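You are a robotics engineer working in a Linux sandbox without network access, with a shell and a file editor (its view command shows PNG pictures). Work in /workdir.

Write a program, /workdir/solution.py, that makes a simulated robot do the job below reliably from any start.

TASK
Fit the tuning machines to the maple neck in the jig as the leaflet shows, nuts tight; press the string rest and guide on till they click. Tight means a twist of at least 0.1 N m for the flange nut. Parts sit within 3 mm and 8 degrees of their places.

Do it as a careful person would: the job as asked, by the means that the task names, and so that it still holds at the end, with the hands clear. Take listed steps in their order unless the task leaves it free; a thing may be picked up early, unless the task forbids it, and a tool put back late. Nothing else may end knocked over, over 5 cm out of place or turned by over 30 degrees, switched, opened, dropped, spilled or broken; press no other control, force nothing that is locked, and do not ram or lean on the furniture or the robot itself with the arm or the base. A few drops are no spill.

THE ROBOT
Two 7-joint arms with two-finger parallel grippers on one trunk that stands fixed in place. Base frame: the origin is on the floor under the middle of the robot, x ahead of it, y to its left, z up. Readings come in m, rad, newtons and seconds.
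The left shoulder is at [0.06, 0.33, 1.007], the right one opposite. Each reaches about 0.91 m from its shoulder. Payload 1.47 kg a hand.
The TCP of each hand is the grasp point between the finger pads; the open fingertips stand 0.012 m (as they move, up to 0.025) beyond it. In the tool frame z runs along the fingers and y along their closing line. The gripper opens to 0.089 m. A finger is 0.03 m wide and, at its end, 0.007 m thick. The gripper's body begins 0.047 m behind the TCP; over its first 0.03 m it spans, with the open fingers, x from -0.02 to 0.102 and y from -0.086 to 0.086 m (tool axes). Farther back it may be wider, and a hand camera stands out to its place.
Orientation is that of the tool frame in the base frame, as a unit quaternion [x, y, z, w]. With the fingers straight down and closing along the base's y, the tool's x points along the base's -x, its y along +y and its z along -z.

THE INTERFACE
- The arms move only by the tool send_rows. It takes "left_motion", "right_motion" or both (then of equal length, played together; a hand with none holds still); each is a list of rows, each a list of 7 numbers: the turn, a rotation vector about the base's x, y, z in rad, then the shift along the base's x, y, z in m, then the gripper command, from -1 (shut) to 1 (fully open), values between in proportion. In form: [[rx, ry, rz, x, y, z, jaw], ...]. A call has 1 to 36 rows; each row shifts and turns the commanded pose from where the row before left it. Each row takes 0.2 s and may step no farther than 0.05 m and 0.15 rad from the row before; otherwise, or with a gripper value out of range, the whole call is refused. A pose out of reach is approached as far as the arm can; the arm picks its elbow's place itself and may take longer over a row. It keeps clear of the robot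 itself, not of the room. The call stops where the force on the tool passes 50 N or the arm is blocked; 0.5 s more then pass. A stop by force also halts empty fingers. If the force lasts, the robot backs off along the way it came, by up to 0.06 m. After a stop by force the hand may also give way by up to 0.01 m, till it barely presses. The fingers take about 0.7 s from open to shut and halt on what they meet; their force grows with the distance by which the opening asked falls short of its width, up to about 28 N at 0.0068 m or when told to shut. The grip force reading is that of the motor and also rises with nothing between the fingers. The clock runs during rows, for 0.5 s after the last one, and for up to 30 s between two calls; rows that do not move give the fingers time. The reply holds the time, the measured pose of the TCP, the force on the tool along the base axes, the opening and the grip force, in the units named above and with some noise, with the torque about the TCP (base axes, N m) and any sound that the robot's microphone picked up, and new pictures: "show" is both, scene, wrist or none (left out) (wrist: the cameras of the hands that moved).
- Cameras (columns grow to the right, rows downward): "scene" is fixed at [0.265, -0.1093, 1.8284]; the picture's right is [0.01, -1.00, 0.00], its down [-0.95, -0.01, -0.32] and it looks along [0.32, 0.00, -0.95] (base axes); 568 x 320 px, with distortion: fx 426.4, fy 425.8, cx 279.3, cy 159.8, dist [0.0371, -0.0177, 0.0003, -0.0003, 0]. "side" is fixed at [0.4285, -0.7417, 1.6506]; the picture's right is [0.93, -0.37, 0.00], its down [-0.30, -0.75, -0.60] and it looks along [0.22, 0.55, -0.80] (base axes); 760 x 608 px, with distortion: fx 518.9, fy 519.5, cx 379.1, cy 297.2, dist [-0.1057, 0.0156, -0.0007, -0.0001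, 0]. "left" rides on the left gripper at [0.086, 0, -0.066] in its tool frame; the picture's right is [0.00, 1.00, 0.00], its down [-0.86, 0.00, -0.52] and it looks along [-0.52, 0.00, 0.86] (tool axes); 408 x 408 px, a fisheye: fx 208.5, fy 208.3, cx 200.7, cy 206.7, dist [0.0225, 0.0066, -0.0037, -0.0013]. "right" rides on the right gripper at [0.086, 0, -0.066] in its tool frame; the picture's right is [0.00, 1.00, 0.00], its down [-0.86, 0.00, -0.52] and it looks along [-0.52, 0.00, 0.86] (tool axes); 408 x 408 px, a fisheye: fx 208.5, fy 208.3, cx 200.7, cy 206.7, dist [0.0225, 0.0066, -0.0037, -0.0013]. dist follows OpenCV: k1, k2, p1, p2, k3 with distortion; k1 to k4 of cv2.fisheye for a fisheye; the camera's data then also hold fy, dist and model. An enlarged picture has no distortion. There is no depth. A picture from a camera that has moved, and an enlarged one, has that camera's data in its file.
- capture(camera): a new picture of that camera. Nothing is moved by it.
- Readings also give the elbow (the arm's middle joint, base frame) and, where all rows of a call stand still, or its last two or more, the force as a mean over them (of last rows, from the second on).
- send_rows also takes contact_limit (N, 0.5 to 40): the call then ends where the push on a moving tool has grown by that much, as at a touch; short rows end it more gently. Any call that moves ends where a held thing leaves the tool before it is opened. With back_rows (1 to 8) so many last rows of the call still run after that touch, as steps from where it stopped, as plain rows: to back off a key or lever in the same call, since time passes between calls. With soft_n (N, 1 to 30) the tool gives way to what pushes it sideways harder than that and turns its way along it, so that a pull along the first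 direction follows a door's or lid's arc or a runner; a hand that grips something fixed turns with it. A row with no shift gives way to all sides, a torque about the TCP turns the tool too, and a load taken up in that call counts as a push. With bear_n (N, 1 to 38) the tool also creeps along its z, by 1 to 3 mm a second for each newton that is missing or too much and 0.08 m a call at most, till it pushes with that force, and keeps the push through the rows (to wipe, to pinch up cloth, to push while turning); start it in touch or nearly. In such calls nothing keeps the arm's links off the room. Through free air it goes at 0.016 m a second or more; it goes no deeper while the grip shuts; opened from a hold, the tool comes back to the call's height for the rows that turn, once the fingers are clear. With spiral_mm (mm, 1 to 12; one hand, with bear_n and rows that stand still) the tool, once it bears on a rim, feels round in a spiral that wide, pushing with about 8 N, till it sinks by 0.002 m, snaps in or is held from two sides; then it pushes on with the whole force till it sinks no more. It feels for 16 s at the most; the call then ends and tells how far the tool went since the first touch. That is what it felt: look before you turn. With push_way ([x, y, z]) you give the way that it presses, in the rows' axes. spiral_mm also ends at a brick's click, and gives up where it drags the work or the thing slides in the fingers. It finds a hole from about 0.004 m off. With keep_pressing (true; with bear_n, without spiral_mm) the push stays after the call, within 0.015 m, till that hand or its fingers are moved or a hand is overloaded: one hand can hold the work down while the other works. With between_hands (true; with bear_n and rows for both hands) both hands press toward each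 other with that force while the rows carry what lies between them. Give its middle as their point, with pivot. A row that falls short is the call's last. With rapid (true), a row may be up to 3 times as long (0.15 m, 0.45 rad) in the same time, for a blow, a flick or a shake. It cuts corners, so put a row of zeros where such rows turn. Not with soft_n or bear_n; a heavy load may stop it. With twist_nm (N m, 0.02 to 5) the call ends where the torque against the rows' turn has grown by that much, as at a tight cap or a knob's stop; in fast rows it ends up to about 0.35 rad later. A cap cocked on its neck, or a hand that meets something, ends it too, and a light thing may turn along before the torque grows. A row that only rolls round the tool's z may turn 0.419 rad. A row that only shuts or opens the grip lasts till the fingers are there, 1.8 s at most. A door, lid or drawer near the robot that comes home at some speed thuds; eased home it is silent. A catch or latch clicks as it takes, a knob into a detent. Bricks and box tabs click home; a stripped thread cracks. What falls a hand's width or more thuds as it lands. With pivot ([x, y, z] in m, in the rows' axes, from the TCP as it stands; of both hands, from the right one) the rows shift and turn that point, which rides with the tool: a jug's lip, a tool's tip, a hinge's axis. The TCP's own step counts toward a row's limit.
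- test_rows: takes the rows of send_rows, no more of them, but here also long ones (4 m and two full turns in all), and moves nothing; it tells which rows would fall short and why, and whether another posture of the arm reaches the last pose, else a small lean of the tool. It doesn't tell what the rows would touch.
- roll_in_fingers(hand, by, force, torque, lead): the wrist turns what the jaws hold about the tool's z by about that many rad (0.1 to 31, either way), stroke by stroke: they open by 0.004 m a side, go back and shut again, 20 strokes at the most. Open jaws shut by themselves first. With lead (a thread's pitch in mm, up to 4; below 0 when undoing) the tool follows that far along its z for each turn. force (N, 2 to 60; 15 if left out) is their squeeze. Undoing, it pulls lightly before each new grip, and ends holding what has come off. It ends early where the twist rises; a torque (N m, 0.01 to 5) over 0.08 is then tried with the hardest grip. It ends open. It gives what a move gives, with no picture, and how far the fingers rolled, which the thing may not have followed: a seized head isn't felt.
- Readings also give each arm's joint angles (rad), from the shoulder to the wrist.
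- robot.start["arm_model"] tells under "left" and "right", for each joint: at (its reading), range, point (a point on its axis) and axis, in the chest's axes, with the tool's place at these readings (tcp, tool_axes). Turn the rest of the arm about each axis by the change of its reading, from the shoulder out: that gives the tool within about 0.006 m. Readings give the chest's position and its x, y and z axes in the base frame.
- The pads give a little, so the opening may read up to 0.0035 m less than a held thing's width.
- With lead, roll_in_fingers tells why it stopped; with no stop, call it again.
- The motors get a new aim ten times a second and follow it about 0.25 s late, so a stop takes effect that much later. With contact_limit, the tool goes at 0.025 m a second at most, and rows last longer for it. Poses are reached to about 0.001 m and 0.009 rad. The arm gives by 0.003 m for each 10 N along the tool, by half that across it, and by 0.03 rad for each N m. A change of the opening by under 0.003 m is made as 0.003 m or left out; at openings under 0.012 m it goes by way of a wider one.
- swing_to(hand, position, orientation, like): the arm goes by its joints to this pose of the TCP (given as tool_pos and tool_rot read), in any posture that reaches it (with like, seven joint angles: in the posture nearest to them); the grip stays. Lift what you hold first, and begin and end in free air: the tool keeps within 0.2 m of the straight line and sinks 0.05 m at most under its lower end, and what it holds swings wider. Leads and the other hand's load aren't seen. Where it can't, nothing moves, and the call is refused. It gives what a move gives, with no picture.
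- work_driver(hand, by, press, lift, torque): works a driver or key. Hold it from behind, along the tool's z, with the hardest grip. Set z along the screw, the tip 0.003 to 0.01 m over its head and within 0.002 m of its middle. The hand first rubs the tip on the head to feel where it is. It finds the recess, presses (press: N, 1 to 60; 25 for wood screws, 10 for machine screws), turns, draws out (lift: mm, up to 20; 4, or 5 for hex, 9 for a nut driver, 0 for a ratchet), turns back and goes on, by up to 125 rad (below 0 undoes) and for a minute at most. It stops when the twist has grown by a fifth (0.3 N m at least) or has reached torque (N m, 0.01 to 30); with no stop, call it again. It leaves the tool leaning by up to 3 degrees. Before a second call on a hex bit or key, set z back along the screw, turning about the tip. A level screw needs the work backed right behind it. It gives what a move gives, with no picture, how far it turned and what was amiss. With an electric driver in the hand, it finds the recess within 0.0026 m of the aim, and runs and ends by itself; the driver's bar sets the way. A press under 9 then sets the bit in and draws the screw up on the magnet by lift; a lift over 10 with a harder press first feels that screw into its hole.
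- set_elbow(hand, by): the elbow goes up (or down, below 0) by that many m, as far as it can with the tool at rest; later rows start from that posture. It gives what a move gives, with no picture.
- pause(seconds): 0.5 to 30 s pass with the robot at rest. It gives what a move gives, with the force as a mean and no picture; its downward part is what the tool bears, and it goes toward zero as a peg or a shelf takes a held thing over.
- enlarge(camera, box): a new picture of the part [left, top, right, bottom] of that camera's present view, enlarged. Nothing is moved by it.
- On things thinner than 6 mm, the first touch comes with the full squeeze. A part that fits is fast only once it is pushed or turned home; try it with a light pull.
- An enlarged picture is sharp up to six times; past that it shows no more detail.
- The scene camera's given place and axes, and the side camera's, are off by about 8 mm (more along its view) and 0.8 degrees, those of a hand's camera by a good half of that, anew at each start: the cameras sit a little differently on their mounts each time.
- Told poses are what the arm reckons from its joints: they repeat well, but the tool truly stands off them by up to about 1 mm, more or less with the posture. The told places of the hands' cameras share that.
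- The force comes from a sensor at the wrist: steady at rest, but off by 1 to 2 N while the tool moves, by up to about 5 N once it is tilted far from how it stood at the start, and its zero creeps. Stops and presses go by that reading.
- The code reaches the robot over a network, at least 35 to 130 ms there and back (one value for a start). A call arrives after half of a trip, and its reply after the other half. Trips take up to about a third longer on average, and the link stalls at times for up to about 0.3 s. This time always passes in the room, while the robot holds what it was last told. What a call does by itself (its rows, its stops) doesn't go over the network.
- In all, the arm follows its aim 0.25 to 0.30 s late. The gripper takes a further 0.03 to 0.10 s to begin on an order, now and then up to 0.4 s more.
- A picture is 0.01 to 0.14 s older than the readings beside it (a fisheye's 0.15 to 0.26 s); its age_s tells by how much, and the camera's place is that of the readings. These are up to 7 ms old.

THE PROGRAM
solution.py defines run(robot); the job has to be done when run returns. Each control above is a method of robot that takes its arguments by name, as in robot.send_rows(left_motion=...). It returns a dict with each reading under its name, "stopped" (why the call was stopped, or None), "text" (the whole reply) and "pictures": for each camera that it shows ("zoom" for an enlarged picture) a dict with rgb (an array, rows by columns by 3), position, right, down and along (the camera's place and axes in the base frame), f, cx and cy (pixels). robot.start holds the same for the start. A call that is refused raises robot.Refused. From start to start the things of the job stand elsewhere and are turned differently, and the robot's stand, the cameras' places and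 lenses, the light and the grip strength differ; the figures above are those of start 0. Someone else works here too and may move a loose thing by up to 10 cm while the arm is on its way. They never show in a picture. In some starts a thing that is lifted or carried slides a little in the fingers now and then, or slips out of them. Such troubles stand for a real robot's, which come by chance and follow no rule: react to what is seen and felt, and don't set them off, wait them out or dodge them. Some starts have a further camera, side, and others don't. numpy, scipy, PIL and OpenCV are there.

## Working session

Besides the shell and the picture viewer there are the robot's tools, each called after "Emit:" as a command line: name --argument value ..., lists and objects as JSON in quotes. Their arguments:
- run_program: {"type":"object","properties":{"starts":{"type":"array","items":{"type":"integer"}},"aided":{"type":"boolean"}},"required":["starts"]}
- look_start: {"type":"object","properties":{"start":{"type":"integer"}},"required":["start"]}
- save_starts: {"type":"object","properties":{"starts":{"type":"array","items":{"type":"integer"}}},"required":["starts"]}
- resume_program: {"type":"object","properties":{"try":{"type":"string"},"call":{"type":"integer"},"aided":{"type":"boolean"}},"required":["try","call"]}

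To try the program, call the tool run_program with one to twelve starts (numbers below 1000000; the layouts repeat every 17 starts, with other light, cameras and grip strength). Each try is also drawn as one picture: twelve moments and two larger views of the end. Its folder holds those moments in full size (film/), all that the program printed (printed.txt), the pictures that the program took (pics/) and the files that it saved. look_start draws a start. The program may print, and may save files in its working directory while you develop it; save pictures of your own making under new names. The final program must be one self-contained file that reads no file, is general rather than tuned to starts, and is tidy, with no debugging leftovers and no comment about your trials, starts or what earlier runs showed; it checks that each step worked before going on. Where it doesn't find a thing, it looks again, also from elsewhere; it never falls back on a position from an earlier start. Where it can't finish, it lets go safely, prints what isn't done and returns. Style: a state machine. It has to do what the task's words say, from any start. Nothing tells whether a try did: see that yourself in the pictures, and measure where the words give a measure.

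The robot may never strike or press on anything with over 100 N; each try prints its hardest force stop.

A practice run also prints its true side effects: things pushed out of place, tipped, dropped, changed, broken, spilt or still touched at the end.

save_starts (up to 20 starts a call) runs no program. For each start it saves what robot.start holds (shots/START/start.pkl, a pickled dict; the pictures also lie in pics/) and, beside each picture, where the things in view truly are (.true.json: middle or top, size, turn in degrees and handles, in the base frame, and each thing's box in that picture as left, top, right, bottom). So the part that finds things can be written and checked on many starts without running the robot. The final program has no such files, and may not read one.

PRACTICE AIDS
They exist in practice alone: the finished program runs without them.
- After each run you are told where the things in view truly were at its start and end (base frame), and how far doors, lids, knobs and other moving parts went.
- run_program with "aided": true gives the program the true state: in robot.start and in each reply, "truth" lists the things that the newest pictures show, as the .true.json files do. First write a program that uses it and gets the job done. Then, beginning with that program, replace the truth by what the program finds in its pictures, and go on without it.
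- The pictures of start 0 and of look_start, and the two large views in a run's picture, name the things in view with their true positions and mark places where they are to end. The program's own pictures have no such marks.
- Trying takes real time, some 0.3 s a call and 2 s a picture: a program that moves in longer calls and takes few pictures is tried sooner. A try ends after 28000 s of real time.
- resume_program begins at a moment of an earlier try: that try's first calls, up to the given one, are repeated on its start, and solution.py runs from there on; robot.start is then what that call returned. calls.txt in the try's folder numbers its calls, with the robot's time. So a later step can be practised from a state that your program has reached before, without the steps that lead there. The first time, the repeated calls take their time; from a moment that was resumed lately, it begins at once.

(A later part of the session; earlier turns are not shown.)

```bash
cd /workdir; cat src/20_vision.py src/25_find.py
```

```text
# ---------------------------------------------------------------- pictures

CAMERA_MOUNT = Pose([0.0864, 0.0, -0.0666], turn('y', -31.245) @ turn('z', 90.0))
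FREE = np.eye(6)
SLIDING = FREE[:, [0, 1]]
PLANAR = FREE[:, [0, 1, 5]]
LEVEL = FREE[:, [0, 1, 2, 5]]


class Lens:
    """Maps between points in a camera's frame and pixels."""

    def __init__(self, data):
        self.f = np.array([data['f'], data.get('fy', data['f'])])
        self.centre = np.array([data['cx'], data['cy']])
        self.size = np.array(data['rgb'].shape[1::-1])
        self.bend = np.array(data['dist'], float) if data.get('model') == 'fisheye' else None

    def project(self, v):
        if self.bend is None:
            return v[..., :2] / np.maximum(v[..., 2:], 1e-6) * self.f + self.centre
        r = np.maximum(norm(v[..., :2]), 1e-12)
        angle = np.minimum(np.arctan2(r, v[..., 2]), 1.4)
        radius = angle * (1 + sum(k * angle ** (2 * i + 2) for i, k in enumerate(self.bend)))
        return v[..., :2] * (radius / r)[..., None] * self.f + self.centre

    def covers(self, pixels):
        return ((pixels > 3) & (pixels < self.size - 4)).all(-1)


def cover(mask, pixels, border):
    """Clears the convex patch that the pixels span in a mask, with a border round it."""
    outline = cv2.convexHull(np.round(pixels.clip(-9999, 9999)).astype(np.int32))
    cv2.fillConvexPoly(mask, outline, 0)
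    cv2.polylines(mask, [outline], True, 0, border)


class View:
    """A picture from a hand's camera, with the pose that the tool had."""

    def __init__(self, data, tcp, mount, opening):
        self.rgb, self.lens = data['rgb'], Lens(data)
        axes = Rotation.from_matrix(np.array([data['right'], data['down'], data['along']]).T).as_matrix()
        self.tool = Pose(tcp, axes @ CAMERA_MOUNT.R.T)
        self.camera = self.tool @ mount
        self.tones = cv2.GaussianBlur(np.sqrt(self.rgb.astype(np.float32) / 255 + 0.01), (0, 0), 0.9)
        self.screens = [hull_planes(self.tool(corners)) for corners in hand_solids(opening)]

    def project(self, points):
        return self.lens.project((np.asarray(points) - self.camera.p) @ self.camera.R)

    def cast(self, points, z):
        """Where the lines of sight through the points meet that height."""
        rays = points - self.camera.p
        return self.camera.p + rays * (z - self.camera.p[2]) / rays[..., 2:]

    def scale(self, point):
        """Pixels to the metre at that point."""
        return self.lens.f[0] / ((point - self.camera.p) @ self.camera.R[:, 2])

    def behind(self, *things):
        """The same view, minding that these placed shapes hide what lies behind them."""
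        view = copy.copy(self)
        view.screens = self.screens + [hull_planes(pose(solid)) for shape, pose in things for solid in shape.solids]
        return view

    def uncovered(self, things):
        """A mask of the pixels that lie clear of these placed shapes."""
        mask = np.ones(self.tones.shape[:2], np.float32)
        for shape, pose in things:
            for solid in shape.solids:
                cover(mask, self.project(pose(solid)), 9)
        return mask

    def without(self, things):
        """The same view with these placed shapes painted out."""
        view, kept = copy.copy(self), self.uncovered(things)
        around = cv2.GaussianBlur(self.tones * kept[..., None], (0, 0), 12)
        around /= cv2.GaussianBlur(kept, (0, 0), 12)[..., None] + 1e-6
        share = cv2.GaussianBlur(kept, (0, 0), 2)[..., None]
        view.tones = share * self.tones + (1 - share) * around
        return view

    def linear(self):
        """The same view with tones in proportion to the light, in which blur does not narrow a dark hole."""
        view, light = copy.copy(self), (self.rgb.astype(np.float32) / 255 + 0.01) ** 2.2
        view.tones = 0.3 * cv2.GaussianBlur(light, (0, 0), 0.9) / cv2.GaussianBlur(light, (0, 0), 12)
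        return view

    def shows(self, points):
        """Which points lie in the picture and are not behind the hand or another screen."""
        shown = self.lens.covers(self.project(points))
        for planes in self.screens:
            shown &= ~blocked(planes, points, self.camera.p - points, 0.0)
        return shown

    def sample(self, image, pixels):
        pixels = pixels.astype(np.float32)
        return cv2.remap(image, pixels[..., 0], pixels[..., 1], cv2.INTER_LINEAR, borderMode=cv2.BORDER_REPLICATE)

    def edges(self, shape, pose):
        """Indices, places and picture directions of those of a shape's edge points that show."""
        index = shape.seen_from(pose.inverse()(self.camera.p))
        index = index[self.shows(pose(shape.points[index]))]
        points = pose(shape.points[index])
        along = self.project(points + shape.tangents[index] @ pose.R.T * 1e-4) - self.project(points)
        return index, points, along / (norm(along)[:, None] + 1e-12)

    def snap(self, points, along, reach):
        """For each point the nearest clear edge across it: where it lies, its normal and its weight."""
        pixels, across = self.project(points), along[:, ::-1] * [-1, 1]
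        steps = np.arange(-reach - 1, reach + 1.01, 0.5)
        line = pixels[:, None] + across[:, None] * steps[:, None]
        tones = np.mean([self.sample(self.tones, line + k * along[:, None]) for k in (-2, 0, 2)], 0)
        slope = norm(tones[:, 2:] - tones[:, :-2])
        before, middle, after, steps = slope[:, :-2], slope[:, 1:-1], slope[:, 2:], steps[2:-2]
        merit = ((middle >= before) & (middle >= after)) * np.minimum(middle, 0.06) * np.exp(-(steps / reach) ** 2)
        pick = np.arange(len(points)), merit.argmax(1)
        curve = np.minimum(before[pick] - 2 * middle[pick] + after[pick], -1e-9)
        offset = steps[pick[1]] + np.clip(0.25 * (before[pick] - after[pick]) / curve, -0.5, 0.5)
        weight = np.minimum(middle[pick] / 0.04, 1.0) ** 2 * (merit[pick] > 0)
        return pixels + across * offset[:, None], across, weight


def finger_reach(opening):
    """How far the fingertips stand beyond the TCP at that opening."""
    return np.interp(opening / MM, (0, 8, 14, 30, 42, 55, 70, 89), (24.4, 25.0, 25.2, 25.0, 23.8, 21.9, 18.9, 12.1)) * MM


@functools.lru_cache
def hand_solids(opening):
    """The fingers, their links and the gripper's body, a little oversize, in the tool's frame."""
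    half, tip = opening / MM / 2, finger_reach(opening) / MM
    finger = [box(-15.5, 15.5, half - 0.3, half + 7.5, tip - 45, tip + 0.3),
              np.r_[box(-11, 11, half, half + 14, tip - 14, tip - 13), box(-11, 11, half, half + 17, tip - 45, tip - 44)],
              np.r_[box(-21, 21, half, half + 21, tip - 34, tip - 33), box(-21, 21, 5, half + 50, -50, -49)]]
    return [c * [1, side, 1] * MM for c in finger for side in (-1, 1)] + [box(-40, 35, -50, 50, -100, -45) * MM]


@functools.lru_cache
def whole_hand(opening):
    """The hand with its camera and the wrist."""
    camera, wrist = box(30, 106, -20, 20, -100, -47), box(-48, 48, -48, 48, -290, -100)
    return Shape([corners / MM for corners in hand_solids(opening)] + [camera, wrist], step=7.0)


def refine(views, shape, pose, freedom, reaches=(6, 4, 3, 2)):
    """Moves a shape within its freedom till its edges lie on the pictures' edges."""
    for reach in reaches:
        matches = []
        for view in views:
            index, points, along = view.edges(shape, pose)
            if len(index):
                matches.append((view, shape.points[index], *view.snap(points, along, reach)))
        if not matches:
            break
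        strength = np.concatenate([match[4] for match in matches])

        def misses(trial):
            return np.concatenate([((view.project(trial(points)) - found) * across).sum(1)
                                   for view, points, found, across, _ in matches])

        for _ in range(4):
            miss = misses(pose)
            slopes = np.array([misses(pose.twisted(1e-5 * way)) - miss for way in freedom.T]).T / 1e-5
            weighted = slopes.T * strength / (1 + (miss / (0.3 * reach)) ** 2)
            damping = np.diag(1e6 * norm(freedom[:3].T) ** 2 + 100.0)
            pose = pose.twisted(-freedom @ np.linalg.solve(weighted @ slopes + damping, weighted @ miss))
    return pose


def support(views, shape, pose):
    """The share of a shape's showing edges that the pictures bear out."""
    votes = []
    for view in views:
        index, points, along = view.edges(shape, pose)
        if len(index):
            found, _, weight = view.snap(points, along, 4)
            slack = max(0.8, 0.2 * MM * view.scale(pose.p))
            votes.append(np.sqrt(weight) * np.exp(-0.5 * (norm(found - view.project(points)) / slack) ** 2))
    return float(np.concatenate(votes).mean()) if votes else 0.0


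def edge_field(tones, blur):
    """At each pixel the cosine and sine of twice the edge's normal, weighted by how clear the edge is."""
    tones = cv2.GaussianBlur(tones, (0, 0), blur)
    gx, gy = cv2.Sobel(tones, cv2.CV_32F, 1, 0) / 8, cv2.Sobel(tones, cv2.CV_32F, 0, 1) / 8
    xx, xy, yy = (gx * gx).sum(2), (gx * gy).sum(2), (gy * gy).sum(2)
    return np.dstack([xx - yy, 2 * xy]) / (xx + yy + 0.006 ** 2)[..., None]


def search(view, shape, poses, radius, step, keep, favour):
    """Slides a shape level about each of the poses and returns the places where it fits best."""
    field = edge_field(view.tones, max(0.5, 0.5 * step * view.scale(poses[0].p)))
    line = np.arange(-radius, radius + step / 2, step)
    shifts = np.array([[x, y, 0.0] for x in line for y in line if np.hypot(x, y) <= radius + step / 2])
    found = []
    for pose in poses:
        index, points, along = view.edges(shape, pose)
        if len(index) < 20:
            continue
        few = slice(None, None, len(index) // 100 + 1)
        points, (tx, ty) = points[few], along[few].T
        seen = view.sample(field, view.project(shifts[:, None] + points))
        merit = (seen[..., 0] * (ty * ty - tx * tx) - seen[..., 1] * 2 * tx * ty).mean(1) * favour(pose, shifts)
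        found.append((merit.max(), pose.shifted(shifts[merit.argmax()])))
    return [pose for _, pose in sorted(found, key=lambda entry: -entry[0])[:keep]]


def locate(view, shape, poses, radius, freedom, step=0.7 * MM, keep=3, favour=lambda pose, shifts: 1.0):
    """The best fit of a shape near the poses, with its support; favour weighs a pose, so shifted, by other signs."""
    starts = search(view, shape, poses, radius, step, keep, favour) + poses[:1]
    fits = [refine([view], shape, pose, freedom) for pose in starts]
    return max(((pose, support([view], shape, pose) * favour(pose, vec())) for pose in fits), key=lambda fit: fit[1])


# ---------------------------------------------------------------- finding things

def grid(xs, ys):
    return np.stack(np.meshgrid(xs, ys, 0.0, indexing='ij'), -1)[:, :, 0]


def plan_view(view, frame, xs, ys):
    """The picture as seen from straight above, on a grid in a level frame, and where it is valid."""
    pixels = view.project(frame(grid(xs, ys)))
    return view.sample(view.rgb, pixels).astype(np.float32), view.lens.covers(pixels)


def find_headstock(view, heights):
    """The place where six dark spots on maple best match the holes, and how well they do."""
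    step = 1.5 * MM
    xs, ys = np.arange(0.2, 0.9, step), np.arange(-0.35, 0.45, step)
    best = 0.0, None
    for z in heights:
        rgb, valid = plan_view(view, Pose(z * UP), xs, ys)
        around = cv2.morphologyEx(cv2.GaussianBlur(rgb, (0, 0), 1.0), cv2.MORPH_CLOSE, np.ones((11, 11)))
        maple = valid & (around[..., 0] > 1.3 * around[..., 2]) & (around[..., 0] > 40)
        spots = maple * (1 - cv2.GaussianBlur(rgb[..., 0], (0, 0), 1.5) / (around[..., 0] + 1))
        for yaw in range(-45, 46, 3):
            shifts = np.round(POSTS @ turn('z', yaw).T * MM / step).astype(int)[:, :2]
            match = np.min([np.roll(spots, -shift, (0, 1)) for shift in shifts], 0)
            i, j = np.unravel_index(match.argmax(), match.shape)
            if match[i, j] > best[0]:
                best = match[i, j], upright([xs[i], ys[j], z], yaw)
    return best


def fit_holes(view, guess, radius):
    """The headstock's pose in one picture, and its support."""
    trials = [guess.raised(z * MM) @ upright(vec(), yaw) for z in (-12, -6, 0, 6, 12) for yaw in (-3, 0, 3)]
    return locate(view.linear(), HOLES, trials, radius, FREE)


def fit_mount(sightings, mount, neck):
    """The camera's true place on its hand, and the neck's pose, from sightings of the holes."""
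    def misses(x):
        holes = neck.twisted(LEVEL @ x[6:])(POSTS * MM)
        return np.concatenate([(view.lens.project((view.tool @ mount.twisted(x[:6])).inverse()(holes))
                                - view.project(seen(POSTS * MM))).ravel() / view.scale(seen.p) / (0.2 * MM)
                               for view, seen in sightings] + [x[:3] / vec(6, 6, 1), x[3:6] / 0.01])

    fit = least_squares(misses, np.zeros(10), x_scale=1e-3, loss='soft_l1')
    return mount.twisted(fit.x[:6]), neck.twisted(LEVEL @ fit.x[6:]), np.sqrt(np.mean(fit.fun ** 2)) * 0.2 * MM
```

```bash
cd /workdir; cat src/27_parts.py src/30_arm.py
```

```text
# ---------------------------------------------------------------- loose parts

BOARD_HALF = vec(135, 460, 0)
BOARD_THICKNESS = 9 * MM
FLANGE_RADIUS = 8.9 * MM
STEEPEST_PITCH = 68
SEARCH_RADIUS = 35 * MM


def brass(rgb, mat):
    red, green, blue = np.moveaxis(rgb / mat, -1, 0)
    return (red - blue > 0.4 * (red + blue)) & (green < 0.85 * red) & (green > 0.4 * red)


def pale(rgb, mat):
    ratio = rgb / mat
    return (ratio.min(-1) > 1.25) & (ratio.min(-1) > 0.7 * ratio.max(-1))


def dark(rgb, mat):
    """Dark spots, but not dark lines or areas."""
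    grey = cv2.GaussianBlur(rgb.mean(-1), (0, 0), 2.5)
    lines = np.ones((1, 35)), np.ones((35, 1)), np.eye(25), np.eye(25)[::-1]
    around = np.min([cv2.morphologyEx(grey, cv2.MORPH_CLOSE, np.uint8(line)) for line in lines], 0)
    return np.clip(5 * (1 - grey / (around + 1)), 0, 1) * (grey < 0.75 * mat.mean(-1))


class Kind:
    """A sort of part, with lengths given in millimetres.

    count: how many the kit has.
    width, opening, height: what the jaws close on, how far they open for it and how high their tips stay.
    period: the turn about z after which it looks the same; 0 for a round part.
    colour, patch: a test for a telling colour, and points of its top that have it.
    least, sure: how well a survey and a close picture must bear it out.
    waists, most_tilt: points along an axis across which it can be taken however it lies, and how far it may lie tilted.
    guises: the kinds that are the same part, on one of its faces or another.
    """

    def __init__(self, name, shape, count, width, opening, height=0.0, period=360, colour=None, patch=(),
                 least=1.0, sure=1.0, waists=(), most_tilt=180):
        self.name, self.shape, self.count, self.period, self.guises = name, shape, count, period, [self]
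        self.width, self.opening, self.height = width * MM, opening * MM, height * MM
        self.colour, self.patch, self.least, self.sure = colour, np.array(patch, float) * MM, least, sure
        self.waists, self.most_tilt = np.array(waists, float) * MM, most_tilt
        self.freedom = PLANAR if period else SLIDING
        self.middle = (shape.points.min(0) + shape.points.max(0)) / 2
        self.radius = norm(shape.points - self.middle).max()

    def hold(self, yaw, pitch=0.0, offset=0.0):
        """The tool's pose in the part's frame; leaning fingers take the part by their lower corner."""
        R, side = pointing(0.0, pitch), np.copysign(1.0, pitch)
        inset = np.clip(1.2 / np.tan(np.radians(abs(pitch) + 1e-6)), 5.0, 15.0)
        corner = R @ (vec(-15.0 * side) + finger_reach(self.width) * UP)
        return upright(vec(), yaw) @ Pose(vec(inset * side + offset) + self.height * UP - corner, R)

    def holds(self, yaws, pitches=(0, 8, 16, 24, 28, -8, -16), offsets=()):
        """Ways to hold the part, each with a measure of how awkward it is."""
        ways = [(pitch, 0.0) for pitch in pitches] + [(0, offset) for offset in offsets]
        return [(self.hold(yaw, pitch, offset), max(pitch, -1.5 * pitch) / 6 + abs(offset) / 5)
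                for yaw in yaws for pitch, offset in ways]

    def resting(self, spot, R):
        """The pose in which the part, so turned, rests on a spot."""
        return Pose(spot - min(0.0, (self.shape.points @ R[2]).min()) * UP, R)

    def attitudes(self):
        """The ways in which the part can be turned, in steps that suit its size."""
        step = 15 if self.radius > 15 * MM else 20
        for tilt in range(0, self.most_tilt + 1, 15):
            count = max(1, round(360 * np.sin(np.radians(tilt)) / step))
            for yaw, roll in itertools.product(np.arange(count) * 360 / count, range(0, self.period or 1, step)):
                yield Rotation.from_euler('ZXZ', (yaw, tilt, roll), degrees=True).as_matrix()

    def righting(self, hold):
        """The pitch that brings the part, so held, nearest to upright with the hand off the ground; the tilt left then."""
        pitches = np.arange(-16, STEEPEST_PITCH + 1, 2)
        ups = np.c_[np.sin(np.radians(pitches)), 0 * pitches, -np.cos(np.radians(pitches))].T
        hand, part = np.concatenate(hand_solids(self.opening)), hold.inverse()(np.concatenate(self.shape.solids))
        tilts = np.degrees(np.arccos(np.clip(hold.R[2] @ ups / norm(hold.R[2, ::2]), -1.0, 1.0)))
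        tilts[(hand @ ups).min(0) < (part @ ups).min(0) - MM] = 180.0
        return pitches[tilts.argmin()], tilts.min()


class Part:
    """A part where it was seen, and how well the pictures bore that out; a stray does not stand on the mat."""

    def __init__(self, kind, pose, merit=1.0, stray=False):
        self.kind, self.pose, self.merit, self.stray = kind, pose, merit, stray

    @property
    def middle(self):
        return self.pose(self.kind.middle)

    @property
    def points(self):
        return self.pose(self.kind.shape.points)

    @property
    def placed(self):
        return self.kind.shape, self.pose

    @property
    def sure(self):
        return self.merit >= self.kind.sure


def merit_of(part):
    return part.merit


BAR = [(x, 0, 4) for x in range(-17, 18, 4)]
TUNERS = Kind('tuner', TUNER, 6, 8.7, 18, 13.0, 360, pale, [(x, y, 8) for x in (-4, 4) for y in (28, 35)], 0.5, 0.42,
              [(0, 0, z) for z in (17, 22, 28, 38)], 150)
NUTS = Kind('nut', NUT, 6, 13.9, 23, 2.3, 60, brass, lathe([(6.2, 7)], 12), 0.28, 0.6, [(0, 0, 4), (0, 0, 6)])
GUIDES = Kind('string guide', GUIDE, 1, 12.5, 22, 2.3, 0, dark, lathe([(4, 9)], 8), 0.3, 0.65, [(0, 0, 5), (0, 0, 9)])
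RESTS = Kind('string rest', REST, 1, 6.1, 18, 7.0, 180, pale, BAR, 0.6, 0.5, [(x, 0, 8) for x in (-14, 0, 14)], 45)
FLAT_RESTS = Kind('string rest', FLAT_REST, 1, 42.0, 52, 2.0, 180, pale, BAR, 0.6, 0.5, most_tilt=60)
CROSSWISE_RESTS = Kind('string rest', FLAT_REST, 1, 8.7, 22, 2.0, 180, pale, BAR, waists=[(x, 0, 3.5) for x in (-14, 0, 14)])
RESTS.guises = FLAT_RESTS.guises = CROSSWISE_RESTS.guises = [RESTS, FLAT_RESTS]
NECKS = Kind('neck', NECK, 1, 47.6, 68)


def beyond_edge(board, point):
    """How far a point lies outside the board's nearest edge, and the level way out across that edge."""
    local = board.inverse()(point)
    axis = np.argmax((np.abs(local) - BOARD_HALF)[:2])
    return abs(local[axis]) - BOARD_HALF[axis], board.R[:, axis] * np.sign(local[axis])


class Relief:
    """How high things stand on and round the board, as a map with cells of 2 mm."""

    def __init__(self, board, things):
        self.into = (board @ Pose(vec(-400, -600))).inverse()
        self.heights = np.full((400, 650), board.p[2] - BOARD_THICKNESS, np.float32)
        for solid in sorted((pose(solid) for shape, pose in things for solid in shape.solids), key=lambda s: s[:, 2].max()):
            cv2.fillConvexPoly(self.heights, cv2.convexHull(self.cells(solid)[:, ::-1]), solid[:, 2].max())

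    def cells(self, points):
        return np.round(self.into(points)[..., :2] / (2 * MM)).clip(0, np.array(self.heights.shape) - 1).astype(np.int32)

    def spread(self, by):
        """The relief with all that stands out widened by that much, or narrowed if it is below 0."""
        relief, disc = copy.copy(self), cv2.getStructuringElement(cv2.MORPH_ELLIPSE, (round(abs(by) / MM) + 1,) * 2)
        relief.heights = (cv2.dilate if by > 0 else cv2.erode)(self.heights, disc)
        return relief

    def under(self, points):
        return self.heights[tuple(np.moveaxis(self.cells(points), -1, 0))]

    def gap(self, points):
        """The least height of the points over it."""
        return (points[:, 2] - self.under(points)).min()


class Survey:
    """Pictures taken from one place, joined to a plan of the board's end at the height of the parts' tops."""

    def __init__(self, views, board):
        self.views, self.frame = views, board @ Pose(vec(-175, 185, 9))
        xs, ys = np.arange(365) * MM, np.arange(325) * MM
        self.rgb, self.free = np.zeros((len(xs), len(ys), 3), np.float32), np.zeros((len(xs), len(ys)), np.uint8)
        for view in views:
            rgb, valid = plan_view(view, self.frame, xs, ys)
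            self.rgb[valid], self.free[valid] = rgb[valid], 1
        self.field = edge_field(np.sqrt(self.rgb / 255 + 0.01), 1.0) * cv2.erode(self.free, np.ones((7, 7)))[..., None]
        self.beyond = (np.abs((board.inverse() @ self.frame)(grid(xs, ys))) - BOARD_HALF)[..., :2].max(-1)
        on_mat = (self.beyond < -3 * MM) & (self.free > 0)
        self.hue = np.median(self.rgb[on_mat], 0)
        mat = np.where(on_mat[..., None], self.rgb, self.hue)
        self.mat = cv2.medianBlur(mat.astype(np.uint8), 71) + 1.0

    def matched(self, image, points, weights):
        """The weighted mean of the image at the points, for every shift of them."""
        stencil = np.zeros((91, 91), np.float32)
        np.add.at(stencil, tuple(np.round(points[:, :2] / MM).astype(int).T + 45), weights / len(points))
        return cv2.filter2D(image.astype(np.float32), -1, stencil, borderType=cv2.BORDER_CONSTANT)

    def merits(self, kind, pose, coloured):
        """For each place, how well the edges, along and across, and the colour of a part so turned match the plan."""
        shown = kind.shape.seen_from(pose.inverse()(UP))
        points, (tx, ty, _) = pose(kind.shape.points[shown]), (kind.shape.tangents[shown] @ pose.R.T).T
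        top = np.abs(points[:, 2] - 9 * MM) < 5 * MM
        along = np.abs(kind.shape.tangents[shown, 0]) > 0.7
        edges = [self.matched(self.field[..., 0], points[side], (tx * tx - ty * ty)[side])
                 - self.matched(self.field[..., 1], points[side], (2 * tx * ty)[side])
                 for side in (top & along, top & ~along)]
        return np.sqrt(np.prod(np.clip(edges, 0, 1), 0)) * self.matched(coloured, pose(kind.patch), 1.0)

    def claim(self, part):
        """Marks what the part covers in the plan as taken."""
        for solid in part.kind.shape.solids:
            spots = self.frame.inverse()(self.views[0].cast(part.pose(solid), self.frame.p[2])) / MM
            cover(self.free, spots[:, 1::-1], 5)

    def find(self, kind, count, avoid=(), strictness=1.0):
        """Up to so many parts of that kind on or close by the board, the clearest first, but none at the spots to avoid."""
        if count <= 0:
            return []
        coloured = kind.colour(self.rgb, self.mat) * self.free
        trials = [(guise, upright(vec(), yaw)) for guise in kind.guises for yaw in range(0, kind.period or 1, 6)]
        merits = np.array([self.merits(guise, pose, coloured) for guise, pose in trials])
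        best, which, parts = merits.max(0) * (self.beyond < 18 * MM), merits.argmax(0), []
        for spot in avoid:
            i, j, _ = self.frame.inverse()(spot) / MM
            cv2.circle(best, (int(j), int(i)), 8, 0.0, -1)
        while len(parts) < count and best.max() > strictness * kind.least:
            i, j = np.unravel_index(best.argmax(), best.shape)
            guise, pose = trials[which[i, j]]
            pose = refine(self.views, guise.shape, self.frame @ Pose(vec(i, j, -9), pose.R), guise.freedom)
            parts.append(Part(guise, pose, best[i, j]))
            self.claim(parts[-1])
            cv2.circle(best, (int(j), int(i)), 12, 0.0, -1)
            best *= self.free
        return parts


def changes(before, after, frame, known):
    """The spots of a level plan at which the later picture shows something new but the known shapes, with their sizes."""
    plan = frame(grid(np.arange(-0.16, 0.3, 2 * MM), np.arange(-0.2, 0.56, 2 * MM)))
    old, new = (view.sample(view.tones, view.project(plan)) for view in (before, after))
    near = np.ones((3, 3))
    differs = (np.maximum(new - cv2.dilate(old, near), cv2.erode(old, near) - new) > 0.1 * old.clip(0.5)).any(-1)
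    has_edges = cv2.morphologyEx(new, cv2.MORPH_GRADIENT, np.ones((5, 5))).max(-1) > 0.1
    points = plan[differs & has_edges & (after.sample(after.uncovered(known), after.project(plan)) > 0.5)]
    points, spots = points[before.shows(points) & after.shows(points)], []
    while len(points) > 5 and len(spots) < 6:
        trials = points[::len(points) // 500 + 1]
        close = norm(points - trials[:, None]) < 14 * MM
        patch = points[close[close.sum(1).argmax()]]
        spots.append((len(patch), patch.mean(0)))
        points = points[norm(points - patch.mean(0)) > 28 * MM]
    return spots


def stances(part, board):
    """The ways in which a surveyed part may stand: kind, trial poses and their range beyond the board's edge."""
    beyond, out = beyond_edge(board, part.pose.p)
    for kind in part.kind.guises:
        yaws = {0: [0], 60: range(0, 60, 10)}.get(kind.period, (-5, 0, 5))
        poses = [part.pose @ upright(vec(), yaw) for yaw in yaws]
        yield kind, poses, (-np.inf, 2 * MM)
        if beyond > -8 * MM:
            yield kind, [pose.raised(-BOARD_THICKNESS) for pose in poses], (4 * MM, np.inf)
        if beyond > -8 * MM and kind is NUTS:
            for tilt in np.radians((31, 37, 43, 49, 55)):
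                lean = np.r_[(FLANGE_RADIUS * np.sin(tilt) - BOARD_THICKNESS) * UP, np.cross(UP, out) * tilt]
                yield kind, [pose.twisted(lean) for pose in poses], (-3 * MM, 11 * MM)


def inspect(view, part, board):
    """What a close picture makes of a surveyed part."""
    view, fits = view.behind((BOARD, board.raised(-1.5 * MM))), [Part(part.kind, part.pose, 0.0)]
    for kind, poses, (low, high) in stances(part, board):
        pose, merit = locate(view, kind.shape, poses, 13 * MM, kind.freedom, keep=2)
        if low < beyond_edge(board, pose.p)[0] < high:
            fits.append(Part(kind, pose, merit))
    return max(fits, key=merit_of)


@functools.lru_cache(None)
def silhouette(kind, direction):
    """Some of the edge points, from the part's middle, and of the tangents that show from far off in that direction."""
    shown = kind.shape.seen_from(kind.middle + 0.2 * np.array(direction) / norm(direction))
    shown = shown[::len(shown) // 80 + 1]
    return kind.shape.points[shown] - kind.middle, kind.shape.tangents[shown]


class Sight:
    """A picture's edges, by their bearing, and a kind's colour, laid out level round a spot in cells of that size."""

    def __init__(self, view, kind, spot, mat, cell):
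        self.view, self.spot, self.cell, line = view, spot, cell, np.arange(-125, 126) * cell
        pixels = view.project(spot + grid(line, line))
        tones, valid = view.sample(view.tones, pixels), view.lens.covers(pixels)
        cosine, sine = np.moveaxis(edge_field(tones, 1.2), -1, 0) * valid
        self.edges = np.float32([cosine * np.cos(a) - sine * np.sin(a) for a in np.arange(24) * np.pi / 12]).ravel()
        self.colour = np.float32(kind.colour(255 * (tones ** 2 - 0.01), mat) * valid).ravel()
        self.ray = (view.camera.p - spot) / norm(view.camera.p - spot)
        self.stride, self.centre = np.array([len(line), 1]), len(self.colour) // 2

    def cells(self, points):
        return np.round((self.view.cast(points, self.spot[2]) - self.spot)[:, :2] / self.cell).astype(int) @ self.stride

    def match(self, kind, R, middles):
        """How well a part so turned matches with its middle in each of these cells: by edges along, across and colour."""
        points, tangents = silhouette(kind, tuple(np.round(7 * self.ray @ R)))
        tangents = tangents @ R.T
        bearings = np.round(heading((tangents - tangents[:, 2:] * self.ray / self.ray[2]).T) / 7.5).astype(int) % 24
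        cells = bearings * len(self.colour) + self.centre + self.cells(self.spot + points @ R.T)
        phases = np.exp(1j * np.pi / 12 * bearings)
        along = (phases / phases.sum()).real > 0
        sums = [self.edges.take(cells[side, None] + middles, mode='clip').sum(0) / (side.sum() + 2) for side in (along, ~along)]
        return *sums, self.tinted(kind, R, middles)

    def tinted(self, kind, R, middles):
        patch = self.cells(self.spot + (kind.patch - kind.middle) @ R.T)
        return self.colour.take(self.centre + patch[:, None] + middles, mode='clip').mean(0)


def identify(views, kind, spot, ground, mat, radius=SEARCH_RADIUS, cell=MM):
    """The best fit, within that radius of a spot on the ground, of a part that may stand or lie in any way."""
    def favour(tint):
        return np.minimum(1.0, tint + (0.85 if kind is TUNERS else 0.5))

    def unburied(guise, pose):
        points = pose(guise.shape.points[::7])
        return np.mean(points[:, 2] > ground.under(points) - 3 * MM)

    @functools.lru_cache(None)
    def places(height):
        middles = feet + height * MM * UP
        middles = middles[middles[:, 2] > ground.under(middles)]
        return middles, [sight.cells(middles) for sight in sights]

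    def fit(guise, pose):
        pose = refine(views, guise.shape, pose, FREE, np.ceil(np.maximum(np.array([3.5, 2.5, 1.7, 1.2, 0.8]) * cell, 0.8 * MM) * views[0].scale(spot)))
        tint = np.mean([sight.tinted(guise, pose.R, sight.cells(pose([guise.middle]))) for sight in sights])
        log('  trial', support(views, guise.shape, pose), tint, pose)
        return Part(guise, pose, support(views, guise.shape, pose) * favour(tint) * unburied(guise, pose), stray=True)

    sights = [Sight(view, kind, spot + kind.middle[2] * UP, mat, cell) for view in views]
    line = np.arange(-radius, radius + cell, 2.5 * cell)
    around = spot + grid(line, line)[norm(grid(line, line)) <= radius]
    levels = np.arange(ground.under(around).min(), ground.under(around).max() + 13 * MM, 4 * cell)
    feet, trials = np.array([[x, y, z] for x, y, _ in around for z in levels]), []
    for guise in kind.guises:
        for R in guise.attitudes():
            middles, cells = places(round(guise.resting(vec(), R)(guise.middle)[2] / MM))
            along, across, tint = np.mean([sight.match(guise, R, at) for sight, at in zip(sights, cells)], 0).clip(0)
            merits = np.sqrt(along * across) * favour(tint)
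            pose = Pose(middles[merits.argmax()] - R @ guise.middle, R)
            trials.append(Part(guise, pose, merits.max() * unburied(guise, pose)))
    best = max((fit(trial.kind, trial.pose) for trial in sorted(trials, key=merit_of)[-16:]), key=merit_of)
    fits = [best] + [fit(best.kind, best.pose.raised(by * cell)) for by in (-8, -4, 0, 4)]
    if kind.radius < 15 * MM and radius > 6 * MM:
        fits.append(identify(views, kind, np.r_[best.middle[:2], ground.under(best.middle)], ground, mat, 6 * MM, 0.4 * MM))
    return max(fits, key=merit_of)
# ---------------------------------------------------------------- arms

FULL_OPENING = 0.089
DOWNWARD = [0.0, 0.0, -1.0]


def fingertips(point, yaw):
    """The tool's pose with the shut fingers' tips on a point."""
    return Pose(point + finger_reach(0.0) * UP, pointing(yaw))


def righted(tool):
    """The same pose, but with the fingers straight down if they lean far."""
    return tool if tool.tilt > 145.0 else Pose(tool.p, pointing(tool.yaw))


class Arm:
    """One arm with its gripper and its camera; held is a kind of part and the tool's pose in that part's frame."""

    def __init__(self, robot, side):
        self.robot, self.side, self.reading = robot, side, robot.start
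        self.shoulder = np.array(robot.start['chest position']) + robot.start['arm_model'][side]['point'][0]
        self.outward = np.sign(self.shoulder[1])
        self.lens = Lens(robot.start['pictures'][side])
        self.mount = CAMERA_MOUNT
        self.held, self.clicked = None, False
        self.aim = self.pose
        self.jaw = float(np.clip(2 * self.opening / FULL_OPENING - 1, -1, 1))

    # ---- readings

    def read(self, name):
        return np.array(self.reading[f'{self.side}_{name}'], float)

    @property
    def pose(self):
        return Pose(self.read('tool_pos'), Rotation.from_quat(self.read('tool_rot')).as_matrix())

    @property
    def opening(self):
        return float(self.read('width'))

    @property
    def load(self):
        return -self.read('force')[2]

    def call(self, control, **arguments):
        """Uses one of the robot's controls, minding clicks and slips; returns why it was stopped, if it was."""
        self.reading = getattr(self.robot, control)(**arguments)
        self.clicked |= 'snap' in str(self.reading.get('heard'))
        stopped = self.reading['stopped'] or ''
        if self.held and ('left the tool' in stopped or self.opening < 0.4 * self.held[0].width):
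            name, self.held, self.aim = self.held[0].name, None, self.pose
            raise Trouble(f'the {name} has slipped out of the fingers')
        return stopped

    # ---- reach

    def wrist(self, pose):
        """The way from the shoulder to the wrist with the tool at that pose."""
        return pose.p - 0.247 * pose.R[:, 2] - self.shoulder

    def slack(self, pose):
        """How much farther out the arm could still reach than to that pose."""
        wrist = self.wrist(pose)
        along = wrist @ pose.R[:, 2]
        return 0.647 - np.hypot(along, np.sqrt(max(wrist @ wrist - along ** 2, 0.0)) - 0.076)

    def facing(self, point):
        """The tool's yaw over that point with the last joint in the middle of its range."""
        return heading(point - self.shoulder) + 180.0

    def winding(self, pose):
        """How far the last joint stands from the middle of its range at that pose, in degrees."""
        return wrap(pose.yaw - self.facing(pose.p))

    def reaches(self, pose):
        """Whether the arm gets there with some slack, and without swinging its elbow out near the shoulder."""
        least = np.interp(norm(self.wrist(pose)[:2]), (0.22, 0.27, 0.36), (60.0, -20.0, -155.0))
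        return self.slack(pose) > 6 * MM and least < self.outward * self.winding(pose) < 155.0

    def clearance(self, pose, opening, points):
        """How near the hand at that pose comes to the points, up to 1 cm."""
        local = pose.inverse()(points[norm(points - pose.p) < (0.15 if pose.tilt > 145.0 else 0.3)])
        return min((local @ planes[:, :3].T + planes[:, 3]).max(1).min(initial=0.01)
                   for planes in whole_hand(opening).planes)

    # ---- moves

    def send(self, poses, hold=0, **options):
        """Plays the poses as rows; tells whether a stop ended them early."""
        poses = list(poses)
        poses += [poses[-1] if poses else self.aim] * hold
        for first in range(0, len(poses), 36):
            path = [self.aim] + poses[first:first + 36]
            rows = [[*rotvec(b.R @ a.R.T).tolist(), *(b.p - a.p).tolist(), self.jaw] for a, b in zip(path, path[1:])]
            stopped = self.call('send_rows', **{f'{self.side}_motion': rows}, **options)
            if "row's line" in stopped:
                way = (path[-1].p - path[0].p) / max(norm(path[-1].p - path[0].p), 1e-9)
                self.aim = path[0].shifted(way * (way @ (self.pose.p - path[0].p)))
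            else:
                self.aim = self.pose if stopped else path[-1]
            if stopped:
                return True
        return False

    def trim(self):
        """At rest in free air: draws the reckoned aim toward where the tool really stands."""
        miss = np.r_[self.pose.p - self.aim.p, rotvec(self.pose.R @ self.aim.R.T)]
        self.aim = self.aim.twisted(miss * (1.0 if norm(miss[:3]) > 1.5 * MM or norm(miss[3:]) > 0.025 else 0.4))

    def path(self, start, goal, step=0.04):
        """Poses along a straight line; the tool turns the way round that the last joint allows."""
        spin = wrap(goal.yaw - start.yaw)
        if abs(spin) > 25.0:
            now = self.winding(start)
            if angle_between(start.R, self.aim.R) < 1.0:
                joint = self.outward * np.degrees(self.read('joint angles')[6])
                now = joint + wrap(now - joint)
            spin += 360.0 * round((self.winding(goal) - now - spin) / 360.0)
        lean = rotvec(start.R.T @ turn('z', -spin) @ goal.R)
        count = np.ceil(max(norm(goal.p - start.p) / step, (abs(np.radians(spin)) + norm(lean)) / 0.145) - 1e-6)
        return [Pose(start.p + t * (goal.p - start.p),
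                     turn('z', t * spin) @ start.R @ Rotation.from_rotvec(t * lean).as_matrix())
                for t in np.arange(1, count + 1) / max(count, 1)]

    def follow(self, poses, guarded=()):
        """Plays the poses through free air, then the guarded ones, which end at a touch, and comes to rest."""
        if self.send(poses, hold=0 if guarded else 4) or guarded and self.send(guarded, hold=4, contact_limit=6.0):
            raise Trouble(f'the {self.side} arm was stopped on its way')
        self.trim()

    def go(self, *goals, step=0.04):
        """Moves in straight lines by way of the goals."""
        poses = []
        for goal in goals:
            poses += self.path(poses[-1] if poses else self.aim, goal, step)
        self.follow(poses)

    def travel(self, goal, height):
        """Goes to the goal by way of that height."""
        first, last = (pose.raised(max(0.0, height - pose.p[2])) for pose in (self.aim, goal))
        self.go(first, righted(first), righted(last), last, goal)

    def swing(self, goal):
        """Goes by the joints to a goal in free air, which also brings the arm back to its usual posture."""
        posture = np.radians([-self.outward * heading(goal.p - self.shoulder), -15, 0, 125, 0, 70, 0])
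        try:
            self.call('swing_to', hand=self.side, position=goal.p.tolist(),
                      orientation=Rotation.from_matrix(goal.R).as_quat().tolist(), like=posture.tolist())
            self.aim = goal
            self.follow([])
        except self.robot.Refused:
            self.go(goal)

    def settle(self, goal, within=0.4 * MM):
        """Brings the tool to rest within that distance, sideways, of the goal."""
        self.go(goal)
        for _ in range(3):
            miss = self.pose.p - goal.p
            if norm(miss[:2]) < within and abs(miss[2]) < 2 * within:
                return
            self.go(goal.raised(2 * MM), goal)

    def rise(self, by):
        """Draws the tool straight up, from where it really stands."""
        self.aim = Pose(self.pose.p, self.aim.R)
        self.go(self.aim.raised(min(by, 8 * MM)), self.aim.raised(by), step=0.015)

    # ---- touching

    def touch(self, goal, force=3.0, slow=8 * MM, hold=0):
        """Moves toward the goal, over the last stretch slowly; tells whether something was met on the way."""
        way = self.aim.p - goal.p
        poses = self.path(self.aim, goal.shifted(way * slow / norm(way)), 5 * MM) if norm(way) > slow else []
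        return self.send(poses + self.path(poses[-1] if poses else self.aim, goal, 1.5 * MM), hold, contact_limit=force)

    def feel_in(self, goal, within):
        """Lowers what is held to the goal, feeling round for the hole if it lands on a rim; tells whether it is in."""
        self.touch(goal.raised(-2 * MM), slow=12 * MM)
        log('down', (self.pose.p - goal.p) * 1e3, self.read('force'))
        if self.pose.p[2] - goal.p[2] > within:
            self.send([], hold=3, bear_n=7, spiral_mm=2.5, push_way=DOWNWARD)
            log('spiral', (self.pose.p - goal.p) * 1e3, self.read('force'), (self.reading['stopped'] or '')[28:70])
        return self.pose.p[2] - goal.p[2] < within

    def press(self, forces):
        """Bears down with each of the forces in turn till something clicks; tells whether it has."""
        for force in forces:
            if not self.clicked:
                self.send([], hold=6, bear_n=force, soft_n=2, push_way=DOWNWARD)
                log('press', force, self.pose.p * 1e3, self.read('force'))
        return self.clicked

    def grip(self, opening):
        """Drives the jaws to that opening, or onto what lies between them, and returns the opening reached."""
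        self.jaw = float(np.clip(2 * opening / FULL_OPENING - 1, -1, 1))
        self.send([], hold=2)
        return self.opening

    def release(self):
        opening, self.held = self.held[0].opening, None
        self.grip(opening)

    # ---- looking

    def look(self, point=None, radius=0.0):
        """A whole picture, or one enlarged to that radius about a point."""
        if point is None:
            data = self.robot.capture(camera=self.side)['pictures'][self.side]
        else:
            camera = self.pose @ self.mount
            half = int(np.clip(self.lens.f[0] * radius / norm(point - camera.p), 34, 130))
            x, y = np.clip(self.lens.project(camera.inverse()(point)), half, self.lens.size - half).astype(int).tolist()
            data = self.robot.enlarge(camera=self.side, box=[x - half, y - half, x + half, y + half])['pictures']['zoom']
        return View(data, self.read('tool_pos'), self.mount, self.opening)

    def viewpoint(self, point, distance, angle, winding=0.0):
        """The tool's pose from which the camera sees a point that many degrees off the tool's axis."""
        R, a = pointing(self.facing(point) + winding), np.radians(angle)
        return Pose(point - R @ (self.mount.p + distance * np.array([-np.sin(a), 0.0, np.cos(a)])), R)
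```

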